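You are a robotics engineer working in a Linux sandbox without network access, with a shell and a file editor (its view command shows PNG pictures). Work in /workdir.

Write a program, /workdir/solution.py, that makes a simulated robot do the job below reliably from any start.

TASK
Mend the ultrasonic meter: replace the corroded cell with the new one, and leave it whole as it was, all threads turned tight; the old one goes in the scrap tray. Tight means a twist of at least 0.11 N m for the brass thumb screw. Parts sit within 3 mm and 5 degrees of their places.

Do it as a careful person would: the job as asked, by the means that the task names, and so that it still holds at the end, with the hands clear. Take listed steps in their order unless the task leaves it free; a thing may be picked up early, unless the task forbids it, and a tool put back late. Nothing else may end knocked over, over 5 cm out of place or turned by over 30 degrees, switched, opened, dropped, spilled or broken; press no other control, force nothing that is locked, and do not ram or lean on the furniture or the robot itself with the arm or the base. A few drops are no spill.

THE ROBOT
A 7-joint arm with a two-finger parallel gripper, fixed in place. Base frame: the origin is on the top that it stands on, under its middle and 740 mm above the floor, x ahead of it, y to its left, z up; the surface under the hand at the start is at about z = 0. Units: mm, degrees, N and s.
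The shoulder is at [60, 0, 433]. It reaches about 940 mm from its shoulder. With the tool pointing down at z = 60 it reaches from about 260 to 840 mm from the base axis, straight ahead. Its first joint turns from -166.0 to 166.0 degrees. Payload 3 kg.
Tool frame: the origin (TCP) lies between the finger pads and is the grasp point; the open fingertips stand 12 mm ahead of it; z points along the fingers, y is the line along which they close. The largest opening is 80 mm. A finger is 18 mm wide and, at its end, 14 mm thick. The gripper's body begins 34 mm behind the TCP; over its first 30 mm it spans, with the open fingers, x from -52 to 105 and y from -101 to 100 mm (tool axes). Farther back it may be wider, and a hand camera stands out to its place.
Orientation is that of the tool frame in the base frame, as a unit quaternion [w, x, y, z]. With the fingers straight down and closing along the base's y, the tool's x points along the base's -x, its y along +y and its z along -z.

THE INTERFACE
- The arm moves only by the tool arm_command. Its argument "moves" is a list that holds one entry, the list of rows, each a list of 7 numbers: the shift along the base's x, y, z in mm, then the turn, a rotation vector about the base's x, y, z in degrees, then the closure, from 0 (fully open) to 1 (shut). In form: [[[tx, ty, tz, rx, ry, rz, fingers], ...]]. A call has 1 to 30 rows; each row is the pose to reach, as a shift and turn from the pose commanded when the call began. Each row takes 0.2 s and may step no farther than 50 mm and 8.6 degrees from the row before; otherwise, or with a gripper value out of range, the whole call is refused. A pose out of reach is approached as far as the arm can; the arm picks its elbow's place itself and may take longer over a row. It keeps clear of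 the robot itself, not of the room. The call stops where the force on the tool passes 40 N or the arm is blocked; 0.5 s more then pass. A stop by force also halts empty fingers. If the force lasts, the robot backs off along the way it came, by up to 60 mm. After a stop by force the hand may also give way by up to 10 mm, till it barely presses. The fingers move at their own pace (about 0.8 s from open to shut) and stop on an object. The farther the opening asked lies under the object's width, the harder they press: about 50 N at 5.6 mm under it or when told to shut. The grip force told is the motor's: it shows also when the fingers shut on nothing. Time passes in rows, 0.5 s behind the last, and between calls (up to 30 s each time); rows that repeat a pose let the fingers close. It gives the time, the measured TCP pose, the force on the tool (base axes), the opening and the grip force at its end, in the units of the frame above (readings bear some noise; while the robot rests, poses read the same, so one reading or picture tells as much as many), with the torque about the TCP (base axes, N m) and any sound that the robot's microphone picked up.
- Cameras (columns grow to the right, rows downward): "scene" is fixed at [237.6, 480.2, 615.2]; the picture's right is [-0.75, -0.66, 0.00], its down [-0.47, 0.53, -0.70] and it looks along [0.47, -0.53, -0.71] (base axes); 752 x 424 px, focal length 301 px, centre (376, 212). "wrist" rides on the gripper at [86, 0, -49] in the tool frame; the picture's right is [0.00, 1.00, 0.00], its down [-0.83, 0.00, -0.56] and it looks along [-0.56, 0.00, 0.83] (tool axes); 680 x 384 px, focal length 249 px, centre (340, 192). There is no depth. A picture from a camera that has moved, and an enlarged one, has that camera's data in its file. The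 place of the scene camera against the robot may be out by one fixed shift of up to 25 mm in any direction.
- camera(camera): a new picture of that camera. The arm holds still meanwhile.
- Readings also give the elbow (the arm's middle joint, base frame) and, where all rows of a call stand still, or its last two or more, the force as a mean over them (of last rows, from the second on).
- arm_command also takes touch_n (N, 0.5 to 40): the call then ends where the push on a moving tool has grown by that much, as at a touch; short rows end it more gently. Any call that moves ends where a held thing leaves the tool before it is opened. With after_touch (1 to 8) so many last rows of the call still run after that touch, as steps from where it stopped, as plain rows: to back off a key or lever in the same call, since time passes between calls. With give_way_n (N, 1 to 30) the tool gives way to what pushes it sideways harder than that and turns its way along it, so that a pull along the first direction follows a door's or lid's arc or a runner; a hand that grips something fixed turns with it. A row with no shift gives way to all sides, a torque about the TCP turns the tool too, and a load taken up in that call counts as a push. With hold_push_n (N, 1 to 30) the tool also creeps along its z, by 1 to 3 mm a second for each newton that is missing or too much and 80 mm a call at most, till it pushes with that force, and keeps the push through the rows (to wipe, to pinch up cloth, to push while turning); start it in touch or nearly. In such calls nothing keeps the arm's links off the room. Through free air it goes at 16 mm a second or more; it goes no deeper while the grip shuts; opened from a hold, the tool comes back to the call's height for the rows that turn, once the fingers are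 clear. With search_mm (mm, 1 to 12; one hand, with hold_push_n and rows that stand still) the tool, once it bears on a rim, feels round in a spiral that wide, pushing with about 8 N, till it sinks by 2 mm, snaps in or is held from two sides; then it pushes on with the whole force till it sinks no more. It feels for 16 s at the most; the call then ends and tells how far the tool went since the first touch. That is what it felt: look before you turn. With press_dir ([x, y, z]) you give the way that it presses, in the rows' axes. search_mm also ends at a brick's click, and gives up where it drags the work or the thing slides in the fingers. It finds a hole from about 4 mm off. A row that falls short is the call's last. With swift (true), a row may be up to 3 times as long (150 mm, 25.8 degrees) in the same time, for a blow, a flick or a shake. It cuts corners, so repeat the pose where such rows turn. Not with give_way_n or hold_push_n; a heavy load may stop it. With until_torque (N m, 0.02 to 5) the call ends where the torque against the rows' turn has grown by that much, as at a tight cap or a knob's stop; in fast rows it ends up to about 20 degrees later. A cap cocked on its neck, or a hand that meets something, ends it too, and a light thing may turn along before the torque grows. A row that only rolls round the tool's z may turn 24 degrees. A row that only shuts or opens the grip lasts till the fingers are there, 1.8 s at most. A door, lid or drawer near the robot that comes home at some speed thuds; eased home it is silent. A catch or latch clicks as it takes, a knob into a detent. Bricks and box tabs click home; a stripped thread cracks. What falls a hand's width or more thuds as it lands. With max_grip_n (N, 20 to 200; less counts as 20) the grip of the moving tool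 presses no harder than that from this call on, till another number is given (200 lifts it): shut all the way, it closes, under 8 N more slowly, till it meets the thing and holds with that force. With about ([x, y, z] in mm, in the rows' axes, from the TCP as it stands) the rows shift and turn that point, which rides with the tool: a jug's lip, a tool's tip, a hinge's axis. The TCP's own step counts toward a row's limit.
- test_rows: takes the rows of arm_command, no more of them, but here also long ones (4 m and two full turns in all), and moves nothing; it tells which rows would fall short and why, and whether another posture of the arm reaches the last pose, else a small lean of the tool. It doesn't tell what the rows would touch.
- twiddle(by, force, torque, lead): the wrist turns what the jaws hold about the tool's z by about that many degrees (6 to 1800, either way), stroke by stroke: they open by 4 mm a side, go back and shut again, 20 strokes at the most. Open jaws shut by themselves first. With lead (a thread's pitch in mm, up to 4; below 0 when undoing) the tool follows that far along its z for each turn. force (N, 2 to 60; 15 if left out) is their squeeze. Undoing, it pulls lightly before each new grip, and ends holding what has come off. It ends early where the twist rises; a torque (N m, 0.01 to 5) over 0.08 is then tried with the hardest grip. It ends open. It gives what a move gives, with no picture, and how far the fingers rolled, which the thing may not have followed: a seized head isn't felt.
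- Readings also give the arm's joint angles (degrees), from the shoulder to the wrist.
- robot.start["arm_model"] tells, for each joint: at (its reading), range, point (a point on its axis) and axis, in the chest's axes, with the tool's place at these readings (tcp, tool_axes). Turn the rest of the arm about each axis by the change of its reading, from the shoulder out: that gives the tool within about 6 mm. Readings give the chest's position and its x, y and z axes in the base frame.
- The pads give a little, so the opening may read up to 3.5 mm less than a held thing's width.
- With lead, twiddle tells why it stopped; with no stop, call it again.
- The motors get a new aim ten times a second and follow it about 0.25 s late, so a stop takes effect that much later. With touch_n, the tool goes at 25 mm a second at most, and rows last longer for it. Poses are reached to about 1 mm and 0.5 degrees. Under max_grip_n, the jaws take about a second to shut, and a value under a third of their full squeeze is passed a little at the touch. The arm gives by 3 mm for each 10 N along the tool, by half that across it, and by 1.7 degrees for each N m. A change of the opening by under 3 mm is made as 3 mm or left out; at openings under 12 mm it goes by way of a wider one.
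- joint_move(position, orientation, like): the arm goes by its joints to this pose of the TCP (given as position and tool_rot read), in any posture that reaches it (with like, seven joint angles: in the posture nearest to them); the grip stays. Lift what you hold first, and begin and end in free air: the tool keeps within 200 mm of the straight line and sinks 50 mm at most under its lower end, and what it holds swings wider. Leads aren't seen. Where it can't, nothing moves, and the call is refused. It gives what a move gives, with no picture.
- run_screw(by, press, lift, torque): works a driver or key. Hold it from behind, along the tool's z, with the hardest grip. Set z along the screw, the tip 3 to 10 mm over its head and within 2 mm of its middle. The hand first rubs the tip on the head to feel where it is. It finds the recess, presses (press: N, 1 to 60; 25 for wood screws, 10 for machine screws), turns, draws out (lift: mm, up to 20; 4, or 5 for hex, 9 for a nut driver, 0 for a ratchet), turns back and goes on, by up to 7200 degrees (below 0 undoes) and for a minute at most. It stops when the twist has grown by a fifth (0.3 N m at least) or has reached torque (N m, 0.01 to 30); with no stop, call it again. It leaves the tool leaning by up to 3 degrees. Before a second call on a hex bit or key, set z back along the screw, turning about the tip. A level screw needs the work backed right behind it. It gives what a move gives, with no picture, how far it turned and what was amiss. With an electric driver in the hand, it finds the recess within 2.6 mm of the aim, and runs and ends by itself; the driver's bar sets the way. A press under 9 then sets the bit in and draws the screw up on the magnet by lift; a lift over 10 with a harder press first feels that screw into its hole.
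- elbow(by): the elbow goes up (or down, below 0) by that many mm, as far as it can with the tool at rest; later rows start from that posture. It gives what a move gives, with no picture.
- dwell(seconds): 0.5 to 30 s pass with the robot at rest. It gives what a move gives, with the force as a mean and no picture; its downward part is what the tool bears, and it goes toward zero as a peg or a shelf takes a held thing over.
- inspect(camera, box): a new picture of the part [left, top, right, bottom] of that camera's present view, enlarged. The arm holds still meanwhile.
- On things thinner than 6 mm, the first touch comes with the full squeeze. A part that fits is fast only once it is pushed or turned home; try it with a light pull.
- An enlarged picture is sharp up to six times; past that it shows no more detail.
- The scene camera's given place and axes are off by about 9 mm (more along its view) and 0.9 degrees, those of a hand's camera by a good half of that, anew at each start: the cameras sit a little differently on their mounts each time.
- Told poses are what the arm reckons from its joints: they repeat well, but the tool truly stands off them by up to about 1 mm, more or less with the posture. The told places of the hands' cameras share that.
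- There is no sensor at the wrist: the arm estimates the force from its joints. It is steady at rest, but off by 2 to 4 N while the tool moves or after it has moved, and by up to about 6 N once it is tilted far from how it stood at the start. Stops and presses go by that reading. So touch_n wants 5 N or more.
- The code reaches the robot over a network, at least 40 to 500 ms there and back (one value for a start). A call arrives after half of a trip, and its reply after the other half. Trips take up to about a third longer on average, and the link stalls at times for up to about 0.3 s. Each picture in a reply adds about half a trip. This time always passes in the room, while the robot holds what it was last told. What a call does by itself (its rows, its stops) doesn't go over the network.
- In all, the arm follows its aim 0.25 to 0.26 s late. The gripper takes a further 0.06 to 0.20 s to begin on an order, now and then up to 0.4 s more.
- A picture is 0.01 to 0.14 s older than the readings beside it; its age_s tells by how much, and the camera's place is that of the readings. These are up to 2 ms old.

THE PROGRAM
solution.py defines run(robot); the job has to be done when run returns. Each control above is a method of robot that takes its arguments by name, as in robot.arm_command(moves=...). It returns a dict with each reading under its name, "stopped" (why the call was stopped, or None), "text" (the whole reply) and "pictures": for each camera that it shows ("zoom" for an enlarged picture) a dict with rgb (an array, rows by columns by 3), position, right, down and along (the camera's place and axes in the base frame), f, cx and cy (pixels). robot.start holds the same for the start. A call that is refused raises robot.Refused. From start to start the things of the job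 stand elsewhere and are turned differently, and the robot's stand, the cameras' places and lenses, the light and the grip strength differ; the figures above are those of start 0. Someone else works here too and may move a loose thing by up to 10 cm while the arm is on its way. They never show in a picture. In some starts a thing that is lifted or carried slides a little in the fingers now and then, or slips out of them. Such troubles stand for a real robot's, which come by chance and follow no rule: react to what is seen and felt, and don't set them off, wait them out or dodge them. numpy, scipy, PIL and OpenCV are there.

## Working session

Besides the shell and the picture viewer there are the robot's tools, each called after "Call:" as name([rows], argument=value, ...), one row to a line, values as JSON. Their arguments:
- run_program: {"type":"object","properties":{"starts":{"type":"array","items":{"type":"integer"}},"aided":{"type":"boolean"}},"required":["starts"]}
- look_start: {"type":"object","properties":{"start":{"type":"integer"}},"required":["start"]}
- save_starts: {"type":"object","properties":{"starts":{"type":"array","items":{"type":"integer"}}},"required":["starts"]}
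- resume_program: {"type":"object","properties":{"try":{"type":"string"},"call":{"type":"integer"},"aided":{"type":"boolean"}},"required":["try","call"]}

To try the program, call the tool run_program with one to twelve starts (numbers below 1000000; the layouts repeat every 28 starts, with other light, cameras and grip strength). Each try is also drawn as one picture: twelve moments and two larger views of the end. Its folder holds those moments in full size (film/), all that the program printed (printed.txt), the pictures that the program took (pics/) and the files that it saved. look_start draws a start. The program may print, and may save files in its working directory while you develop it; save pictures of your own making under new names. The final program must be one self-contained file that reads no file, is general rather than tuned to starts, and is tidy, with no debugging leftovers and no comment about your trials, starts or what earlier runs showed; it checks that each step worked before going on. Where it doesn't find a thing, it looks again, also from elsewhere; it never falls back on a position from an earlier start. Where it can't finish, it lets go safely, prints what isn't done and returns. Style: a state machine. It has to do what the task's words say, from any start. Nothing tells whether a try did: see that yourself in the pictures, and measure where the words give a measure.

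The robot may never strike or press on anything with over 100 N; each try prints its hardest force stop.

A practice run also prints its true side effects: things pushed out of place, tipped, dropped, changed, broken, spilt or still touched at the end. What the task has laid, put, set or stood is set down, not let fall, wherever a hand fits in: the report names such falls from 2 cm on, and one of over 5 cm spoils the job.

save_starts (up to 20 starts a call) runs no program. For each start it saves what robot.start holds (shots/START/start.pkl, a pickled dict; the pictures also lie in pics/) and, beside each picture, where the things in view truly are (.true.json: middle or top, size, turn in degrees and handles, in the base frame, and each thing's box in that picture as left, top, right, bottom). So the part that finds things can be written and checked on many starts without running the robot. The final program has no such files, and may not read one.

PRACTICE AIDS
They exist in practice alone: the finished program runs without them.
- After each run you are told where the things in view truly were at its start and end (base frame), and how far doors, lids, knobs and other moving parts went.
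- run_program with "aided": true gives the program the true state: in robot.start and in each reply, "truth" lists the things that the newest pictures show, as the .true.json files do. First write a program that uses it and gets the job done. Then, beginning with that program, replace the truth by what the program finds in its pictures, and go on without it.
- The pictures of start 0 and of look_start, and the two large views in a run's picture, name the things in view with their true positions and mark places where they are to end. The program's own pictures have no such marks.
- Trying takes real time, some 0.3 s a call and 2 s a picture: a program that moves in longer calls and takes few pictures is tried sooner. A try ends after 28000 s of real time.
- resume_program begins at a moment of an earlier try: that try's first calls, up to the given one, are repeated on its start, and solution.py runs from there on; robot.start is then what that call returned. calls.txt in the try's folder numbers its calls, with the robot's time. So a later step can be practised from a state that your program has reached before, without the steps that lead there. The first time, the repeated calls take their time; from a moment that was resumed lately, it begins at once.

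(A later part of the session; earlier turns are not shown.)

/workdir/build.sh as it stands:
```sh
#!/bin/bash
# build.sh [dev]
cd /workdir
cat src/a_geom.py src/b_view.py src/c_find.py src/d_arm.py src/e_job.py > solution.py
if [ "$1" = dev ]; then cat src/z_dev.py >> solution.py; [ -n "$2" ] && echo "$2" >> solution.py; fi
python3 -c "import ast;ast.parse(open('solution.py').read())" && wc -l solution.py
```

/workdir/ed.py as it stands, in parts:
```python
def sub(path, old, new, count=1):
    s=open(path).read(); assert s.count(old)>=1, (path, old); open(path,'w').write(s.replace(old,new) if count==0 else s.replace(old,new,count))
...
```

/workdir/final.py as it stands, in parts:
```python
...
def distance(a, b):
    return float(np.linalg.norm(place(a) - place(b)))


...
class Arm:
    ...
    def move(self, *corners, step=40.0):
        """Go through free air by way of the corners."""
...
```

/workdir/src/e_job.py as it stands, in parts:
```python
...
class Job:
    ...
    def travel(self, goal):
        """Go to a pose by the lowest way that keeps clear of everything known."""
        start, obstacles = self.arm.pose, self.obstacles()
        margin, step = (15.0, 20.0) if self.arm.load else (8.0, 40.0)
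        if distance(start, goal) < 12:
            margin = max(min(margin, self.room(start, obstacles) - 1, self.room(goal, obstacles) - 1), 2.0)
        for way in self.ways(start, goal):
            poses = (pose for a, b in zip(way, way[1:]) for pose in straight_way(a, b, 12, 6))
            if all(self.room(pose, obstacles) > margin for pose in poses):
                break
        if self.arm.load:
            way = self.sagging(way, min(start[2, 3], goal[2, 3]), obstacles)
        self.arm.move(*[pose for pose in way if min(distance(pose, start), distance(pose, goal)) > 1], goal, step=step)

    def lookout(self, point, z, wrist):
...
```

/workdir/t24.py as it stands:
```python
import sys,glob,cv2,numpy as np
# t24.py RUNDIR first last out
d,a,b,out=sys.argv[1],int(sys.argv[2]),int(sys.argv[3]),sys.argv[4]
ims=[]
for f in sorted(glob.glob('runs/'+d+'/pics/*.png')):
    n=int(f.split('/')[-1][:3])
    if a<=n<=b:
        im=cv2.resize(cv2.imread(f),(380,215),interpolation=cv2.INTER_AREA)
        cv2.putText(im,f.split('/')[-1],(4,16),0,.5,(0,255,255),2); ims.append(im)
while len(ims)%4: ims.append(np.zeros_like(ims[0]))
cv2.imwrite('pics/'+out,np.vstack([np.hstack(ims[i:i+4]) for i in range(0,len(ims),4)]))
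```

```bash
cd /workdir && cat ed.py && python3 - <<'E'
from ed import *
sub(J,"""        self.arm.move(*[pose for pose in way if min(distance(pose, start), distance(pose, goal)) > 1], goal, step=step)
""","""        self.arm.move(*way, goal, step=step)
""")
E
grep -n "fetch_cell\|find_cell\|DROP\|plan_cell" runs/107_start8016/log.txt | cut -c1-200 | head -50; sed -n 1,359p src/c_find.py
```

```text
def sub(path, old, new, count=1):
    s=open(path).read(); assert s.count(old)>=1, (path, old); open(path,'w').write(s.replace(old,new) if count==0 else s.replace(old,new,count))
def between(path, a, b, new):
    s=open(path).read(); i=s.index(a); j=s.index(b,i) if b else len(s); open(path,'w').write(s[:i]+new+s[j:])
G,V,F,A,J,Z=('src/%s.py'%n for n in ('a_geom','b_view','c_find','d_arm','e_job','z_dev'))
7:  33.0 find_cell (370.0 -45.8 10.9 y-172.3 p0.5 r0.0)   TRUE new cell [369.0, -46.0, 9.0] y-173.0 t0
25:     DROP old cell [544.8, -127.9, 137.6]
28: 232.4 == fetch_cell (call 109)
29: 233.8 find_cell (518.7 -105.7 91.3 y135.4 p-4.3 r0.0)   TRUE oded cell [517.0, -105.0, 97.0] y135.0 t3
30: 233.8 plan_cell_grasp (518.7 -105.7 91.3 y135.4 p-4.3 r0.0) cost 11.0 op 25 w 18 tool (519.1 -104.6 97.2 y135.4 p-4.3 r-10.0)   TRUE oded cell [517.0, -105.0, 97.0] y135.0 t3
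31: 239.4 find_cell (517.8 -104.4 98.0 y134.9 p-0.8 r-0.0)   TRUE oded cell [517.0, -105.0, 97.0] y135.0 t3
32: 239.4 plan_cell_grasp (518.0 -104.6 97.7 y135.0 p-1.1 r0.0) cost 8.5 op 25 w 18 tool (517.9 -104.5 105.2 y135.0 p-1.1 r0.0)   TRUE oded cell [517.0, -105.0, 97.0] y135.0 t3
38: 261.9 == fetch_cell (call 126)
39: 265.2 find_cell (370.0 -45.8 9.3 y-173.5 p-1.3 r0.0)   TRUE new cell [369.0, -46.0, 9.0] y-173.0 t0
40: 265.2 plan_cell_grasp (370.0 -45.8 9.3 y-173.5 p-1.3 r0.0) cost 4.5 op 34 w 18 tool (369.9 -45.8 13.8 y-173.5 p-1.3 r-0.0)   TRUE new cell [369.0, -46.0, 9.0] y-173.0 t0
41: 268.7 find_cell (369.7 -46.0 9.2 y-173.6 p0.1 r0.0)   TRUE new cell [369.0, -46.0, 9.0] y-173.0 t0
42: 268.7 plan_cell_grasp (369.9 -46.0 9.0 y-173.7 p-0.1 r0.0) cost 4.5 op 34 w 18 tool (369.9 -46.0 13.5 y-173.7 p-0.1 r0.0)   TRUE new cell [369.0, -46.0, 9.0] y-173.0 t0
45:     DROP new cell [411.0, -23.3, 112.9]
48: 281.4 == fetch_cell (call 139)
49: 282.8 find_cell (382.2 -37.6 10.1 y-172.5 p-2.3 r0.0)   TRUE new cell [381.0, -38.0, 9.0] y-174.0 t3
50: 282.8 plan_cell_grasp (382.2 -37.6 10.1 y-172.5 p-2.3 r0.0) cost 6.5 op 34 w 18 tool (378.0 -38.2 14.4 y-172.5 p-2.3 r-0.0)   TRUE new cell [381.0, -38.0, 9.0] y-174.0 t3
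51: 286.0 find_cell None   TRUE new cell [381.0, -38.0, 9.0] y-174.0 t3
52: 286.0 == fetch_cell (call 143)
53: 288.1 find_cell (381.5 -38.1 10.1 y-173.5 p0.4 r-0.0)   TRUE new cell [381.0, -38.0, 9.0] y-174.0 t3
54: 288.1 plan_cell_grasp (381.5 -38.1 10.1 y-173.5 p0.4 r-0.0) cost 6.5 op 34 w 18 tool (377.6 -38.5 14.6 y-173.5 p0.4 r0.0)   TRUE new cell [381.0, -38.0, 9.0] y-174.0 t3
55: 289.8 find_cell None   TRUE new cell [381.0, -38.0, 9.0] y-174.0 t3
56: 289.8 == fetch_cell (call 147)
57: 291.4 find_cell (381.6 -38.2 10.3 y-173.6 p0.7 r0.0)   TRUE new cell [381.0, -38.0, 9.0] y-174.0 t3
58: 291.4 plan_cell_grasp (381.6 -38.2 10.3 y-173.6 p0.7 r0.0) cost 12.5 op 25 w 18 tool (381.5 -36.9 17.6 y-173.6 p0.7 r-10.0)   TRUE new cell [381.0, -38.0, 9.0] y-174.0 t3
59: 295.0 find_cell None   TRUE new cell [381.0, -38.0, 9.0] y-174.0 t3
60: 295.0 == fetch_cell (call 152)
61: 297.0 find_cell (381.2 -38.4 10.3 y-173.4 p0.8 r-0.0)   TRUE new cell [381.0, -38.0, 9.0] y-174.0 t3
62: 297.0 plan_cell_grasp (381.2 -38.4 10.3 y-173.4 p0.8 r-0.0) cost 12.5 op 25 w 18 tool (381.2 -37.0 17.7 y-173.4 p0.8 r-10.0)   TRUE new cell [381.0, -38.0, 9.0] y-174.0 t3
63: 299.1 find_cell None   TRUE new cell [381.0, -38.0, 9.0] y-174.0 t3
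64: 299.1 == fetch_cell (call 156)
65: 300.9 find_cell (381.5 -38.2 10.5 y-173.6 p0.1 r-0.0)   TRUE new cell [381.0, -38.0, 9.0] y-174.0 t3
66: 300.9 plan_cell_grasp (381.5 -38.2 10.5 y-173.6 p0.1 r-0.0) cost 6.5 op 34 w 18 tool (377.6 -38.6 15.0 y-173.6 p0.1 r0.0)   TRUE new cell [381.0, -38.0, 9.0] y-174.0 t3
67: 303.9 find_cell None   TRUE new cell [381.0, -38.0, 9.0] y-174.0 t3
68: 303.9 == fetch_cell (call 161)
69: 305.8 find_cell (381.6 -38.4 10.3 y-173.5 p0.2 r-0.0)   TRUE new cell [381.0, -38.0, 9.0] y-174.0 t3
70: 305.8 plan_cell_grasp (381.6 -38.4 10.3 y-173.5 p0.2 r-0.0) cost 6.5 op 34 w 18 tool (377.6 -38.8 14.8 y-173.5 p0.2 r0.0)   TRUE new cell [381.0, -38.0, 9.0] y-174.0 t3
71: 307.6 find_cell None   TRUE new cell [381.0, -38.0, 9.0] y-174.0 t3
72: 307.6 == fetch_cell (call 165)
73: 309.2 find_cell (381.5 -38.4 10.3 y-173.6 p0.3 r-0.0)   TRUE new cell [381.0, -38.0, 9.0] y-174.0 t3
74: 309.2 plan_cell_grasp (381.5 -38.4 10.3 y-173.6 p0.3 r-0.0) cost 6.5 op 34 w 18 tool (377.6 -38.8 14.8 y-173.6 p0.3 r0.0)   TRUE new cell [381.0, -38.0, 9.0] y-174.0 t3
75: 311.6 find_cell None   TRUE new cell [381.0, -38.0, 9.0] y-174.0 t3
76: 311.6 == fetch_cell (call 169)
77: 313.6 find_cell (381.1 -38.6 10.6 y-173.5 p0.6 r0.0)   TRUE new cell [381.0, -38.0, 9.0] y-174.0 t3
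78: 313.6 plan_cell_grasp (381.1 -38.6 10.6 y-173.5 p0.6 r0.0) cost 6.5 op 34 w 18 tool (377.2 -39.1 15.1 y-173.5 p0.6 r-0.0)   TRUE new cell [381.0, -38.0, 9.0] y-174.0 t3
79: 315.3 find_cell None   TRUE new cell [381.0, -38.0, 9.0] y-174.0 t3
80: 315.3 == fetch_cell (call 173)
81: 317.0 find_cell (381.1 -38.7 10.5 y-173.7 p0.4 r0.0)   TRUE new cell [381.0, -38.0, 9.0] y-174.0 t3
82: 317.0 plan_cell_grasp (381.1 -38.7 10.5 y-173.7 p0.4 r0.0) cost 6.5 op 34 w 18 tool (377.2 -39.1 15.1 y-173.7 p0.4 r-0.0)   TRUE new cell [381.0, -38.0, 9.0] y-174.0 t3
83: 319.1 find_cell None   TRUE new cell [381.0, -38.0, 9.0] y-174.0 t3
84: 319.1 == fetch_cell (call 177)

# ---------------------------------------------------------------- finding the meter

def meter_pattern():
    """Points on and round the shut meter, each with its brightness from 0 to 1."""
    top = DECK_Z + COVER_HEIGHT
    groups = [(grid((-24, -12, 0, 12, 24), (-15, 0, 15), [top]), 1.0),
              (grid((-50, 50), (-17, 17), [top]), 1.0),
              (grid((-46, -30, -14), (34, 48, 62), [LCD_Z + 0.5]), 0.9),
              (grid((6, 21, 36), (42, 53), [LCD_Z + 0.5]), 0.7),
              (grid((-92, 92), (0, 16, 32, 48), [12]), 0.2),
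              (grid((-75, 75), (-18, 66), [12]), 0.2),
              (grid((-45, -22, 0, 22, 45), (-24.5, 68.5), [68]), 0.0),
              (grid((-57.5, 57.5), (-12, 10, 32, 54), [68]), 0.0),
              (grid((-125, 125), (-20, 25, 70), [0]), 0.5),
              (grid((-70, 0, 70), (-55, 100), [0]), 0.5)]
    return np.vstack([points for points, _ in groups]), np.concatenate([np.full(len(p), v) for p, v in groups])


def brass_spots(view, z):
    """The middles of brass patches that could be screw heads at that height, as (pixel, point)."""
    spots = []
    for pixels in blobs(view.hue_map("brass") > 0.075, 3, close=3)[:60]:
        pixel = (pixels.min(0) + pixels.max(0)) / 2
        point = view.on_plane(pixel, z)
        if point is not None and 40 < len(pixels) / view.scale(point) ** 2 < 900:
            spots.append((pixel, point))
    return spots


def find_meter(view, least_score):
    """Rough poses of what looks like the meter, the likeliest first. A plain view of it scores about 1.2."""
    points, shades = meter_pattern()
    head_z = DECK_Z + COVER_HEIGHT + 9
    brightness = np.log(cv2.GaussianBlur(view.grey, (0, 0), 0.8) + 12)
    brass = cv2.dilate(view.hue_map("brass"), np.ones((3, 3), np.uint8))
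    solids = [METER_BODY, (*COVER_BOX[:4], DECK_Z, DECK_Z + COVER_HEIGHT - 0.5)]
    results = []
    for _, head in brass_spots(view, head_z):
        if not 250 < np.linalg.norm(head[:2] - SHOULDER) < 850:
            continue
        poses = np.array([level(head[0], head[1], 0, yaw) @ motion(x=end * SCREW_X)
                          for yaw in range(0, 360, 3) for end in (-1, 1)])
        turns, origins = poses[:, :3, :3], poses[:, None, :3, 3]
        eyes = (place(view.pose) - origins) @ turns
        world = points @ turns.transpose(0, 2, 1) + origins
        pixels = view.project(world)
        seen = view.sees(world)
        for box in solids:
            seen &= ~hidden_by(box, eyes, points)
        count = np.maximum(seen.sum(1, keepdims=True), 1)
        values = view.sample(brightness, pixels)
        a = (values - (values * seen).sum(1, keepdims=True) / count) * seen
        b = (shades - (shades * seen).sum(1, keepdims=True) / count) * seen
        match = (a * b).sum(1) / np.sqrt((a * a).sum(1) * (b * b).sum(1) + 1e-6)
        heads = view.project(grid((-SCREW_X, SCREW_X), [0], [head_z]) @ turns.transpose(0, 2, 1) + origins)
        both = np.where(view.within(heads), np.clip(view.sample(brass, heads) / 0.1, 0, 1), 0.3).min(1)
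        score = match * np.minimum(count[:, 0] / 40, 1) + 0.3 * both
        results.append((float(score.max()), poses[score.argmax()]))
    return [pose for score, pose in sorted(results, key=lambda result: -result[0]) if score > least_score]


def lcd_outline(view, pose):
    x0, x1, y0, y1 = LCD
    long_sides = grid(np.linspace(x0 + 4, x1 - 4, 12), (y0, y1), [LCD_Z])
    short_sides = grid((x0, x1), np.linspace(y0 + 3.5, y1 - 3.5, 8), [LCD_Z])
    points = np.vstack([long_sides, short_sides])
    tangents = np.repeat([[1.0, 0, 0], [0, 1.0, 0]], [len(long_sides), len(short_sides)], 0)
    seen = view.sees(apply(pose, points))
    return points[seen], tangents[seen]


def match_lcd(view, meter, span, yaws):
    """Slide the meter's pose, by up to span mm and the given turns, until its LCD lies on the pale green patch."""
    x0, x1, y0, y1 = LCD
    step, rim = 0.5, 5.0
    xs, ys = np.arange(x0 - rim, x1 + rim, step), np.arange(y0 - rim, y1 + rim, step)
    inside = np.maximum.outer(np.maximum(y0 - ys, ys - y1), np.maximum(x0 - xs, xs - x1)) < 0
    template = cv2.GaussianBlur(inside.astype(np.float32), (0, 0), 1.5)
    tint = np.clip(view.hue_map("pale green", 1.5), 0, 0.06)
    pad = int(span / step)
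    wide_x, wide_y = np.meshgrid(*(v[0] + step * np.arange(-pad, len(v) + pad) for v in (xs, ys)))
    plane = np.stack([wide_x, wide_y, np.full(wide_x.shape, LCD_Z)], -1)
    middle = motion((x0 + x1) / 2, (y0 + y1) / 2)
    best = (-1.0, meter)
    for yaw in yaws:
        pose = meter @ middle @ motion(rz=yaw) @ inverse(middle)
        patch = view.sample(tint, view.project(apply(pose, plane)))
        _, score, _, (column, row) = cv2.minMaxLoc(cv2.matchTemplate(patch, template, cv2.TM_CCOEFF_NORMED))
        if score > best[0]:
            best = (score, pose @ motion((column - pad) * step, (row - pad) * step))
    return best[1]


def calibrate(sightings, meter):
    """Solve for the camera's mount error and the meter's pose from (view, fitted meter pose) pairs.

    Each view may also be off by a little of its own, as the arm's reckoning is.
    """
    traces = []
    for view, pose in sightings:
        points, tangents = lcd_outline(view, pose)
        found, normals, good = trace(view, apply(pose, points), tangents @ pose[:3, :3].T, 0.8, dark_line=True)
        traces.append((view, points[good], found[good], normals[good]))
    arm_slack = np.tile([0.35] * 3 + [0.06] * 3, len(traces))

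    def meter_at(values):
        return level(*(place(meter)[:2] + values[6:8]), values[8], yaw_of(meter) + values[9])

    def cost(values):
        mount, pose = motion(*values[:6]), meter_at(values)
        terms = [values[:6] / [5, 5, 7, 0.7, 0.7, 0.7], values[8:9] / 0.3, values[10:] / arm_slack]
        for (view, points, found, normals), own in zip(traces, values[10:].reshape(-1, 6)):
            pixels = view.project(apply(pose, points), view.told @ motion(*own) @ mount)
            miss = ((pixels - found) * normals).sum(1) / 0.5
            terms.append(np.sign(miss) * np.sqrt(2 * np.sqrt(1 + miss ** 2) - 2))
        return np.concatenate(terms)

    values = least_squares(cost, np.zeros(10 + len(arm_slack)), max_nfev=60).x
    return values[:6], meter_at(values)


# ---------------------------------------------------------------- finding the loose things

def find_leaflet(views, meter):
    """The pose of the middle of the leaflet's foot, with y toward its back, or None."""
    half = LEAFLET_WIDTH / 2
    slope = unit(np.array([0, LEAFLET_LEAN, LEAFLET_HEIGHT]))
    foot = grid(np.linspace(-half + 8, half - 8, 28), [0], [0])
    rise = np.linspace(15, 150, 7)[:, None] * slope
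    edge = np.vstack([foot, rise + (half, 0, 0), rise - (half, 0, 0)])
    inward = np.vstack([np.tile(slope * 1.3, (len(foot), 1)), np.repeat([[-1, 0, 0], [1, 0, 0]], len(rise), 0)])
    outward = -inward * (1, 1.7, 0)
    images = [np.log(cv2.GaussianBlur(view.grey, (0, 0), 0.8) + 12) for view in views]
    solids = [(meter, (*METER_BODY[:5], 125))]

    def scores(guesses):
        poses = np.array([meter @ level(x, y, 0, yaw) for x, y, yaw in guesses])
        inner, outer = ((edge + 4.5 * way) @ poses[:, :3, :3].transpose(0, 2, 1) + poses[:, None, :3, 3]
                        for way in (inward, outward))
        total, count = np.zeros(inner.shape[:2]), np.zeros(inner.shape[:2])
        for view, image in zip(views, images):
            seen = view.sees(inner, solids)
            step = view.sample(image, view.project(inner)) - view.sample(image, view.project(outer))
            total += np.clip(step / 0.25, -0.5, 1) * seen
            count += seen
        return (total / np.maximum(count, 1)).mean(1)

    def best_of(xs, ys, yaws):
        guesses = grid(xs, ys, yaws)
        score = np.concatenate([scores(part) for part in np.array_split(guesses, len(guesses) // 1500 + 1)])
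        return guesses[score.argmax()], score.max()

    (x, y, yaw), _ = best_of(range(-240, 241, 120), range(90, 380, 4), np.arange(-24, 24.1, 1.5))
    shifts = np.arange(-160, 161, 4)
    score, x, y, yaw = max((s, *guess) for guess, s in (
        best_of([x + shift], y + shift * np.tan(np.radians(yaw)) + np.arange(-6, 7, 2), yaw + np.arange(-2, 2.1, 0.5))
        for shift in shifts))
    return meter @ level(x, y, 0, yaw) if score > 0.4 else None


def leaflet_solids():
    """The leaflet's leaning face and what stands behind it, with a margin, in the leaflet's frame."""
    half, slant = LEAFLET_WIDTH / 2 + 8, np.hypot(LEAFLET_LEAN, LEAFLET_HEIGHT)
    face = motion(rx=-np.degrees(np.arctan2(LEAFLET_LEAN, LEAFLET_HEIGHT)))
    return [(face, (-half, half, -5, 20, 0, slant + 8)),
            (np.eye(4), (-half, half, LEAFLET_LEAN * 0.7, LEAFLET_DEPTH + 10, 0, LEAFLET_HEIGHT * 0.7))]


def shows_leaflet(view, pixel, leaflet):
    """Whether that pixel looks at the leaflet's face, where cells and screws are drawn."""
    if leaflet is None:
        return False
    eye, ray = apply(inverse(leaflet), place(view.pose)), view.ray(pixel) @ leaflet[:3, :3]
    normal = np.array([0, -LEAFLET_HEIGHT, LEAFLET_LEAN])
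    if ray @ normal >= 0:
        return False
    x, _, z = eye - ray * (eye @ normal) / (ray @ normal)
    return abs(x) < LEAFLET_WIDTH / 2 + 5 and 12 < z < LEAFLET_HEIGHT + 15


def tray_body():
    corners = [(sx * (TRAY_LENGTH / 2 - inset), sy * (TRAY_WIDTH / 2 - inset), z)
               for inset, z in ((14, TRAY_HEIGHT - 1), (20, 1)) for sx in (-1, 1) for sy in (-1, 1)]
    return np.vstack([ring(0, 14, 16)[:, [1, 2, 0]] + corner for corner in corners])


def find_tray(view):
    """The pose of the red tray, or None."""
    fits = []
    for pixels in blobs((view.hue_map("red") > 0.09) & view.unblocked(), 150, close=5)[:4]:
        rim = [view.on_plane(pixel, TRAY_HEIGHT * 0.7) for pixel in cv2.convexHull(pixels.astype(np.float32))[:, 0]]
        if any(point is None for point in rim):
            continue
        (x, y), sides, angle = cv2.minAreaRect(np.array([point[:2] for point in rim], np.float32))
        if min(sides) > 70 and 95 < max(sides) < 200:
            fits += [fit_hulls([(view, tray_body(), pixels)], level(x, y, 0, angle + turn), (50, 50, .01, .01, .01, 30))
                     for turn in (0, 90)]
    pose, miss = min(fits, key=lambda fit: fit[1], default=(None, np.inf))
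    return pose if miss < 6 else None


def cell_outline(view, pose):
    """The cell's two long sides, the rims of its ends and the edge of its red band, as far as they show."""
    eye = apply(inverse(pose), place(view.pose))
    toward, spread = np.arctan2(eye[2], eye[1]), np.arccos(min(CELL_RADIUS / np.hypot(*eye[1:]), 1.0))
    points, tangents = [], []
    for angle, x in itertools.product((toward - spread, toward + spread), np.linspace(-22, 21, 14)):
        points.append((x, CELL_RADIUS * np.cos(angle), CELL_RADIUS * np.sin(angle)))
        tangents.append((1.0, 0.0, 0.0))
    for x, radius, far_side in ((CELL_BACK, CELL_RIM_RADIUS, eye[0] < CELL_BACK), (CELL_BAND, CELL_RADIUS, False),
                                (CELL_FRONT, CELL_RIM_RADIUS, eye[0] > CELL_FRONT)):
        for angle in toward + np.pi * far_side + np.linspace(-1.1, 1.1, 11):
            points.append((x, radius * np.cos(angle), radius * np.sin(angle)))
            tangents.append((0.0, -np.sin(angle), np.cos(angle)))
    seen = view.sees(apply(pose, points))
    return np.array(points)[seen], np.array(tangents)[seen]


def sleeve_patches(view, name):
    """The patches that have the hue of that cell's sleeve."""
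    scale = view.f / max(view.pose[2, 3], 100.0)
    sleeve = (view.hue_map(SLEEVE_HUES[name]) > 0.06) & view.unblocked()
    return blobs(sleeve, max(100 * scale ** 2, 10), close=int(np.clip(4 * scale, 3, 25)))[:8]


def fit_sleeve(view, pixels, guess, slack):
    """Move a cell's pose until the part of its sleeve that faces the camera fills the patch."""
    eye, band = apply(inverse(guess), place(view.pose)), ring(CELL_BAND, CELL_RADIUS)
    sleeve = np.vstack([ring(CELL_BACK, CELL_RADIUS), band[band[:, 1:] @ eye[1:] > 0]])
    return fit_hulls([(view, sleeve, pixels)], guess, slack)


def pixels_on_cell(view, pose, xs):
    """A row of pixels across the side of a cell that faces the camera, for each of those places along its axis."""
    _, y, z = apply(inverse(pose), place(view.pose))
    x, angle = grid(xs, np.arctan2(z, y) + np.linspace(-0.7, 0.7, 9)).T
    points = np.stack([x, CELL_RADIUS * np.cos(angle), CELL_RADIUS * np.sin(angle)], 1)
    return view.project(apply(pose, points)).reshape(len(xs), -1, 2)


def cell_likeness(view, name, pose):
    """How red the band is if that cell's colours show at a pose, else 0. The empty holder has them too, but darker."""
    band, sleeve = pixels_on_cell(view, pose, BAND_XS), pixels_on_cell(view, pose, SLEEVE_XS)
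    red = np.percentile(view.sample(view.hue_map("red"), band), 70)
    tint = np.percentile(view.sample(view.hue_map(SLEEVE_HUES[name]), sleeve), 70)
    band_light, sleeve_light = (view.sample(view.colour, pixels).max(-1) + 1 for pixels in (band, sleeve))
    dark = np.percentile(sleeve_light / np.median(band_light, 0), 20) < (0.52 if pose[2, 3] > DECK_Z else 0.3)
    return red if red > 0.1 and tint > 0.05 and not dark else 0


def resting_places(view, pixel, meter):
    """Where a cell seen at that pixel may lie: on the meter's top, and on its plate or else the table."""
    def above(box, z):
        point = view.on_plane(pixel, z)
        x, y, _ = apply(inverse(meter), point)
        return [point] if box[0] < x < box[1] and box[2] < y < box[3] else []

    on_table = view.on_plane(pixel, CELL_RADIUS + 2)
    if on_table is None:
        return []
    low = above(METER_PLATE, METER_PLATE[5] + CELL_RADIUS) or [on_table]
    return above(grown(METER_BODY, 12), CELL_SEAT_Z) + low * bool(view.sees(low[0], [(meter, METER_BODY)]))


def cell_guesses(view, name, meter, leaflet):
    """Rough poses for that cell: in or on the holder, and wherever a patch has the hue and shape of its sleeve."""
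    guesses = [meter @ motion(z=z, rz=turn) for z, turn in grid((CELL_SEAT_Z, CELL_ON_CLIPS_Z), (0, 180))]
    for pixels in sleeve_patches(view, name):
        middle = (pixels.min(0) + pixels.max(0)) / 2
        for point in [] if shows_leaflet(view, middle, leaflet) else resting_places(view, middle, meter):
            if np.linalg.norm(point - place(meter)) < 520 and 120 < len(pixels) / view.scale(point) ** 2 < 1500:
                fits = [fit_sleeve(view, pixels, level(*point, yaw) @ motion(x=4), (20, 20, 0.3, .01, 0.3, 40))
                        for yaw in range(0, 360, 60)]
                guesses += [pose for pose, miss in sorted(fits, key=lambda fit: fit[1])[:4] if miss < 4]
    return guesses


def find_cell(view, name, meter, leaflet, hints=()):
    """The pose of a lying cell, with x toward its red end, or None. The hints are further poses to try."""
    fits = []
    for guess in [*cell_guesses(view, name, meter, leaflet), *hints]:
        if view.sees(place(guess)):
            pose, share = fit_outline([view], cell_outline, guess, (4, 4, 1, .01, 2, 8), (3, 1.5, 1))
            likeness = cell_likeness(view, name, pose)
            if share > 0.55 and likeness:
                fits.append((share + likeness, pose))
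    return max(fits, key=lambda fit: fit[0], default=(0, None))[1]


def fit_held_cell(view, guess):
    """The pose of the cell in the fingers, or None."""
    starts = grid((0, -4, 4, -8, 8), (0, -4, 4, -8), (0, -7, 7))
    return fit_near(view, cell_outline, guess, starts, (10, 0.7, 5, .01, 12, 0.7), (2.5, 1, 0.6), 0.65)


def cover_outline(view, pose):
    """The edges of the cover that face the camera and aren't hidden by the screws' heads."""
    eye = apply(inverse(pose), place(view.pose))
    limits = np.reshape(COVER_BOX, (3, 2))
    faces = np.stack([eye < limits[:, 0] - 3, eye > limits[:, 1] + 3], 1)
    points, tangents = [], []
    for axis, a, b in ((0, 1, 2), (1, 0, 2), (2, 0, 1)):
        for i, j in itertools.product((0, 1), repeat=2):
            if faces[a, i] or faces[b, j]:
                edge = np.zeros(((16, 12, 6)[axis], 3))
                edge[:, axis] = np.linspace(limits[axis, 0] + 3, limits[axis, 1] - 3, len(edge))
                edge[:, a], edge[:, b] = limits[a, i], limits[b, j]
                points.append(edge)
                tangents.append(np.tile(np.eye(3)[axis], (len(edge), 1)))
    points, tangents = np.vstack(points), np.vstack(tangents)
    seen = view.sees(apply(pose, points), [(pose, box) for box in HEAD_BOXES])
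    return points[seen], tangents[seen]


def fit_cover(view, guess, slack):
    """The pose of the cover near a guess, or None."""
    starts = grid((0, -7, 7), (0, -6, 6), (0, -9, 9))
    return fit_near(view, cover_outline, guess, starts, slack, (5, 2.5, 1, 0.6), 0.55)


def cover_evenness(view, pose):
    """The share of the cover's top and sides, as they would show at that pose, that has its face's shade."""
    eye, along, even = apply(inverse(pose), place(view.pose)), np.linspace(-50, 50, 15), []
    faces = [grid(along, range(-18, 19, 6), [COVER_HEIGHT])] if eye[2] > COVER_HEIGHT + 5 else []
    faces += [grid(along, [y], range(5, 24, 6)) for y in COVER_BOX[2:4] if eye[1] / y > 1.7]
    for face in faces:
        points = apply(pose, face)
        shades = view.sample(view.grey, view.project(points))[view.sees(points, [(pose, box) for box in HEAD_BOXES])]
        if len(shades) > 4:
            even += list(np.abs(shades - np.median(shades)) < 0.15 * np.median(shades))
    return np.mean(even) if even else 0.0


def find_cover(view, last):
    """The pose of the cover, found by its two screw heads and turned about as it last was, or None."""
    head_z = COVER_HEIGHT + 11
    rests = [(0, head_z, (6, 6, 0.2, 0.2, 0.2, 5))]  # roll, the heads' height over the ground, slack
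    rests += [(roll, COVER_WIDTH / 2, (6, 0.5, 6, 1, 5, 0.5)) for roll in (-90, 90)]
    eye, fits = place(view.pose), []
    spots = [view.on_plane((pixels.min(0) + pixels.max(0)) / 2, 0)
             for pixels in blobs(view.hue_map("brass") > 0.075, 12, close=3)[:8]]
    for a, b in itertools.combinations([spot for spot in spots if spot is not None], 2):
        middle = eye + ((a + b) / 2 - eye) * 2 * SCREW_X / max(np.linalg.norm(a - b), 1.0)
        if not 5 < middle[2] < 165:
            continue
        yaw, pixel = yaw_of(last) + wrap(2 * (heading(b - a) - yaw_of(last))) / 2, view.project(middle)
        resting = [(view.on_plane(pixel, z + height), roll, slack, 0.05)
                   for roll, height, slack in rests for z in (0, DECK_Z, LCD_Z) if abs(middle[2] - height - z) < 20]
        tipped = [(middle, roll, (6, 6, 6, 6, 5, 5), 0) for roll in (0, -18, 18, -55, 55)]
        for point, roll, slack, favour in resting + tipped:
            guess = level(*point, yaw) @ motion(rx=roll) @ motion(z=-head_z)
            pose, share = fit_outline([view], cover_outline, guess, slack, (6, 3, 1.5, 1))
            heads = apply(pose, (0, 0, head_z))
            if (np.linalg.norm(view.project(heads) - pixel) < 7 * view.scale(heads) and abs(heads - middle)[2] < 20
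                    and cover_evenness(view, pose) > 0.75):
                fits.append((pose, share + favour))
    pose, share = max(fits, key=lambda fit: fit[1], default=(None, 0))
    return pose if share > 0.55 else None
```

```bash
cd /workdir && python3 t24.py 107_start8016 160 200 x.png; cat src/b_view.py; ls t*.py | tr '\n' ' '
```

```text
# ---------------------------------------------------------------- pictures

def told_pose(picture):
    """The camera's pose as the robot tells it: x to the right, y down, z along the view."""
    left, _, right = np.linalg.svd(np.array([picture["right"], picture["down"], picture["along"]], float).T)
    pose = np.eye(4)
    pose[:3, :3], pose[:3, 3] = left @ right, picture["position"]
    return pose


def colour_cast(rgb):
    """The tint of the picture's grey things, as a gain for each channel."""
    pixels = rgb[::4, ::4].reshape(-1, 3).astype(float)
    pixels = pixels[(pixels.min(1) > 35) & (pixels.max(1) < 245)]
    if len(pixels) < 50:
        return np.ones(3)
    return np.median(pixels / pixels.mean(1, keepdims=True), 0)


class View:
    """A picture with its camera. The blockers are (pose, box) pairs that may hide things in it."""

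    def __init__(self, picture, mount_error=np.zeros(6), cast=None, blockers=()):
        self.told = told_pose(picture)
        self.pose = self.told @ motion(*mount_error)
        self.f = picture["f"]
        self.centre = np.array([picture["cx"], picture["cy"]]) - 0.5
        self.rgb = np.asarray(picture["rgb"])
        self.size = np.array(self.rgb.shape[1::-1])
        self.cast = colour_cast(self.rgb) if cast is None else cast
        self.colour = (self.rgb / self.cast).astype(np.float32)
        self.grey = self.colour.mean(2)
        self.blockers = list(blockers)
        self.hue_map = cache(self._hue_map)

    def project(self, points, pose=None):
        pose = self.pose if pose is None else pose
        local = (np.asarray(points, float) - place(pose)) @ pose[:3, :3]
        return self.centre + self.f * local[..., :2] / np.maximum(local[..., 2:], 1.0)

    def ray(self, pixel):
        return unit(self.pose[:3, :3] @ np.append((np.asarray(pixel) - self.centre) / self.f, 1.0))

    def on_plane(self, pixel, z):
        """Where the pixel's ray meets that height, or None."""
        ray = self.ray(pixel)
        return None if ray[2] > -0.1 else place(self.pose) + ray * (z - self.pose[2, 3]) / ray[2]

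    def scale(self, point):
        """Pixels per mm at that point."""
        return self.f / max((point - place(self.pose)) @ self.pose[:3, 2], 1.0)

    def within(self, pixels, border=2.0):
        return ((pixels >= border) & (pixels <= self.size - 1 - border)).all(-1)

    def sees(self, points, blockers=()):
        seen = self.within(self.project(points))
        for pose, box in self.blockers + list(blockers):
            into = inverse(pose)
            seen &= ~hidden_by(box, apply(into, place(self.pose)), apply(into, points))
        return seen

    def unblocked(self, border=0):
        """The pixels that lie more than border pixels from the blockers and the picture's edge."""
        mask = np.ones(self.grey.shape, np.uint8)
        for pose, box in self.blockers:
            outline = cv2.convexHull(self.project(apply(pose, corners_of(box))).astype(np.int32))
            cv2.fillConvexPoly(mask, outline, 0)
        return cv2.erode(mask, np.ones((2 * border + 1,) * 2, np.uint8), borderValue=0) > 0

    @staticmethod
    def sample(image, pixels):
        coordinates = [pixels[..., 1], pixels[..., 0]]
        if image.ndim == 2:
            return ndimage.map_coordinates(image, coordinates, order=1, mode="nearest")
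        return np.stack([View.sample(image[..., i], pixels) for i in range(image.shape[2])], -1)

    def _hue_map(self, name, blur=0.7):
        """How red, green, brown, pale green or brass-coloured each pixel is; grey gives 0 or less."""
        r, g, b = cv2.split(cv2.GaussianBlur(self.colour, (0, 0), blur))
        total = r + g + b + 25.0
        if name == "red":
            return (r - g - np.abs(g - b)) / total
        if name == "green":
            return (g - np.maximum(r, b)) / total
        if name == "brown":
            return 2.1 * (g - b - np.maximum(0.14 * (r - g), 2 * (g - r))) / total
        if name == "pale green":
            return (2 * g - r - b) / total
        burnt_out = r * self.cast[0] > 245  # there the true red may be any amount brighter
        return (g - b - 0.8 * np.maximum(0.78 * r - g, np.where(burnt_out, 0, g - 0.78 * r))) / total


def blobs(mask, least_area, close=0):
    """The pixels (column, row) of each patch of a mask, the largest first."""
    mask = mask.astype(np.uint8)
    joined = cv2.morphologyEx(mask, cv2.MORPH_CLOSE, np.ones((close, close), np.uint8)) if close > 1 else mask
    _, labels, stats, _ = cv2.connectedComponentsWithStats(joined)
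    found = []
    for label in np.argsort(-stats[1:, cv2.CC_STAT_AREA]) + 1:
        x, y, w, h, area = stats[label]
        if area < least_area:
            break
        rows, columns = np.nonzero(labels[y:y + h, x:x + w] == label)
        found.append(np.stack([columns + x, rows + y], 1).astype(float))
    return found


def trace(view, points, tangents, reach, dark_line=False):
    """Look across a predicted outline, up to reach mm to each side, for its edge or dark line.

    Gives the pixels found, the normals in the picture, and which points gave a result.
    """
    pixels = view.project(points)
    along = unit(view.project(points + 0.1 * tangents) - pixels + 1e-12)
    normals = along[:, ::-1] * (-1, 1)
    scale = view.scale(points.mean(0))
    half = int(np.clip(reach * scale, 3, 60)) + 2
    offsets = np.arange(-half, half + 0.1, 0.5)
    spread = np.linspace(-1, 1, 5) * np.clip(0.7 * scale, 1.0, 4.0)
    probes = (pixels[:, None, None] + offsets[:, None, None] * normals[:, None, None]
              + spread[:, None] * along[:, None, None])
    if dark_line:
        profile = view.sample(view.grey, probes).mean(2)
        width = 2 * np.clip(0.45 * scale, 1.0, 3.0)
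        strength = ndimage.gaussian_filter1d(profile, width, 1, order=2, mode="nearest") * width ** 2
    else:
        profile = view.sample(view.colour, probes).mean(2)
        slope = ndimage.gaussian_filter1d(profile, 2.2, 1, order=1, mode="nearest")
        strength = np.linalg.norm(slope, axis=2) * 2.2
    peaks = (strength[:, 1:-1] >= strength[:, :-2]) & (strength[:, 1:-1] > strength[:, 2:])
    merit = np.sqrt(np.maximum(strength[:, 1:-1], 0)) * np.exp(-0.7 * (offsets[1:-1] / half) ** 2) * peaks
    best, each = merit.argmax(1) + 1, np.arange(len(points))
    before, at, after = (strength[each, best + i] for i in (-1, 0, 1))
    offset = offsets[best] + 0.25 * (before - after) / np.minimum(before - 2 * at + after, -1e-6)
    found = pixels + np.clip(offset, -half, half)[:, None] * normals
    return found, normals, (merit.max(1) > 0) & (at > 3.0) & view.within(found, 3)


def fit_outline(views, outline, pose, slack, reaches, dark_line=False):
    """Move a pose, by about the six values of slack, until its outline lies on the pictures' edges.

    outline(view, pose) gives the visible points and their tangents in the thing's own frame.
    Returns the pose and the share of the outline that was found where it should be.
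    """
    slack, change, share = np.array(slack, float), np.zeros(6), 0.0
    for reach in reaches:
        now, matches, wanted = pose @ motion(*change), [], 0
        for view in views:
            points, tangents = outline(view, now)
            if len(points) < 4:
                continue
            found, normals, good = trace(view, apply(now, points), tangents @ now[:3, :3].T, reach, dark_line)
            tolerance = max(0.15 * reach * view.scale(place(now)), 0.5)
            matches.append((view, points[good], found[good], normals[good], tolerance))
            wanted += len(points)
        if sum(len(match[1]) for match in matches) < 8:
            return now, 0.0

        def misses(values):
            moved = pose @ motion(*values)
            return np.concatenate([((view.project(apply(moved, points)) - found) * normals).sum(1) / tolerance
                                   for view, points, found, normals, tolerance in matches])

        def cost(values):
            miss = misses(values)
            return np.concatenate([np.sign(miss) * np.sqrt(np.log1p(miss ** 2)), values / slack])

        change = least_squares(cost, change, x_scale=slack, max_nfev=25).x
        share = float((np.abs(misses(change)) < 2.5).sum() / wanted)
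    return pose @ motion(*change), share


def fit_near(view, outline, guess, starts, slack, reaches, least_share):
    """Fit a thing that may have slid and tipped, from starts given as (x, z, pitch). Gives its pose or None."""
    best = (None, least_share)
    for x, z, pitch in sorted(starts, key=lambda start: np.abs(start).sum()):
        fit = fit_outline([view], outline, guess @ motion(x, 0, z, ry=pitch), slack, reaches)
        best = max(best, fit, key=lambda fit: fit[1])
        if best[1] > 0.9:
            break
    return best[0]


def fit_hulls(parts, pose, slack):
    """Move a pose until bodies fill patches of pixels. parts holds (view, body's points, pixels).

    Returns the pose and the typical miss in mm.
    """
    directions = ring(0, 1, 32)[:, 1:]
    slack, terms = np.array(slack, float), []
    for view, points, pixels in parts:
        extent = pixels @ directions.T
        columns, rows = pixels[extent.argmax(0)].astype(int).T
        uncut = view.unblocked(2)[rows, columns]
        terms.append((view, points, directions[uncut], extent.max(0)[uncut] + 0.5, view.scale(place(pose))))

    def misses(values):
        moved = pose @ motion(*values)
        return np.concatenate([((view.project(apply(moved, points)) @ ways.T).max(0) - extent) / scale
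                               for view, points, ways, extent, scale in terms])

    def cost(values):
        miss = misses(values) / 0.7
        return np.concatenate([np.sign(miss) * np.sqrt(2 * np.sqrt(1 + miss ** 2) - 2), values / slack])

    change = least_squares(cost, np.zeros(6), x_scale=slack, max_nfev=40).x
    miss = np.abs(misses(change))
    return pose @ motion(*change), float(np.percentile(miss, 70)) if len(miss) > 8 else np.inf

t1.py t10.py t11.py t12.py t13.py t14.py t15.py t16.py t17.py t18.py t19.py t2.py t20.py t21.py t22.py t23.py t24.py t25.py t26.py t27.py t28.py t29.py t3.py t30.py t31.py t32.py t33.py t34.py t35.py t36.py t37.py t38.py t39.py t4.py t40.py t41.py t42.py t43.py t44.py t5.py t6.py t7.py t8.py t9.py tab.py 
```

View /workdir/pics/x.png

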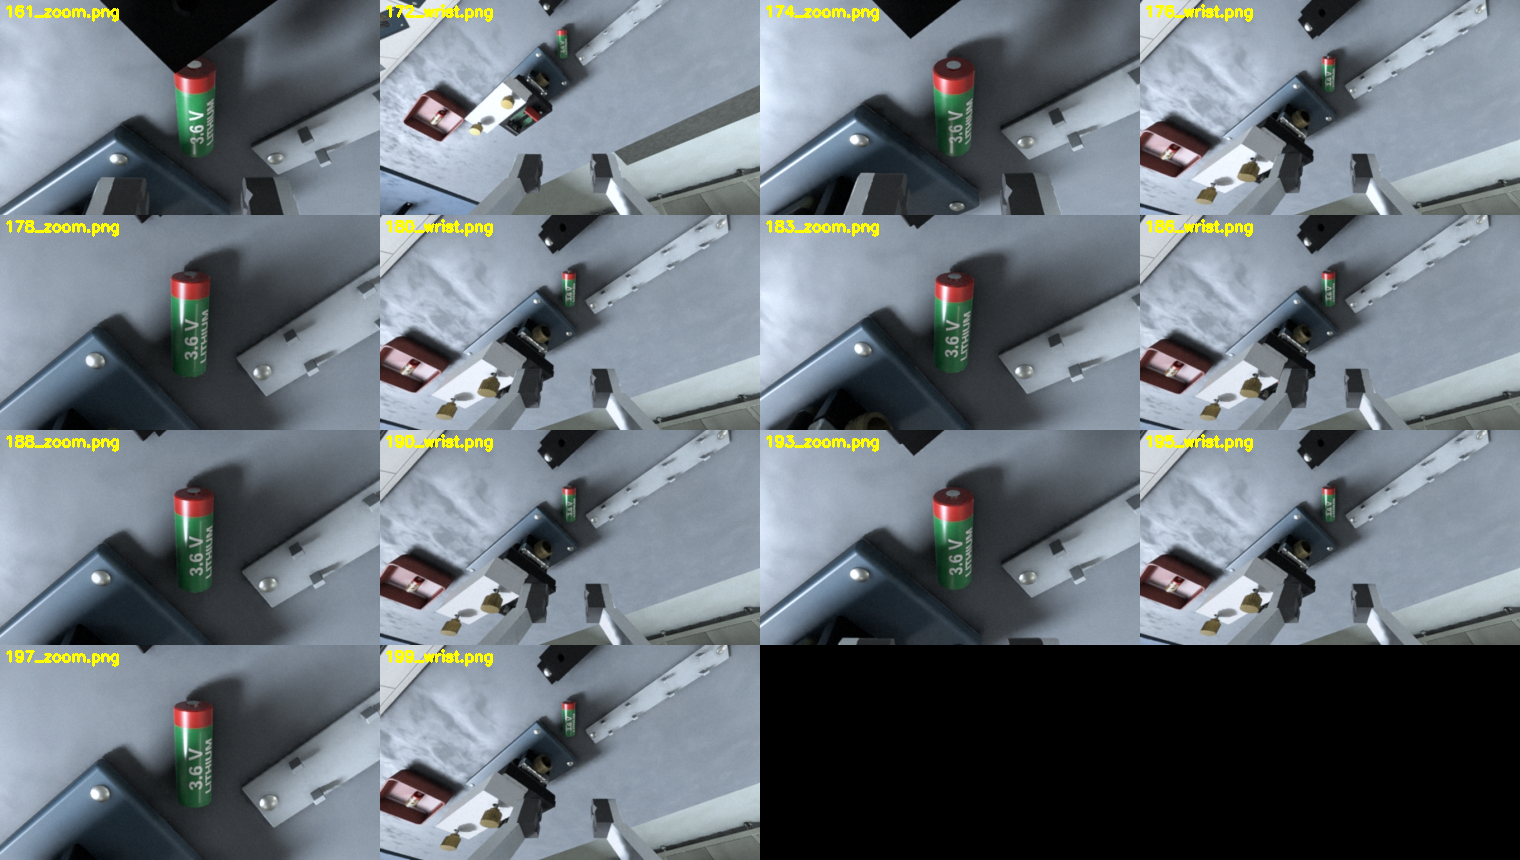

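```bash
cd /workdir && ./build.sh && cat t44.py | head -60
```

```text
1764 solution.py
import glob,pickle,numpy as np,solution as S
for d in sorted(glob.glob('runs/10[123]_start*')):
    R=pickle.load(open(d+'/rec.pkl','rb')); m,l=R['meter'],R['leaflet']
    leaf=S.pack([(l@p,b) for p,b in S.leaflet_solids()]); stand=S.pack([(np.eye(4),b) for b in S.ROBOT_STAND])
    out=[]
    for dip in (0,13):
        c=m@S.motion(y=57,z=105)@S.motion(y=-22.5,rx=-dip)@S.motion(y=22.5)
        tool=S.from_above(c,23); h=S.pack(S.hand_solids(tool,45))
        out+=[round(S.gap(h,leaf)),round(S.gap(h,stand)),S.reachable(tool)]
    print(int(d[-4:])%28,out,end=' ; ')
```

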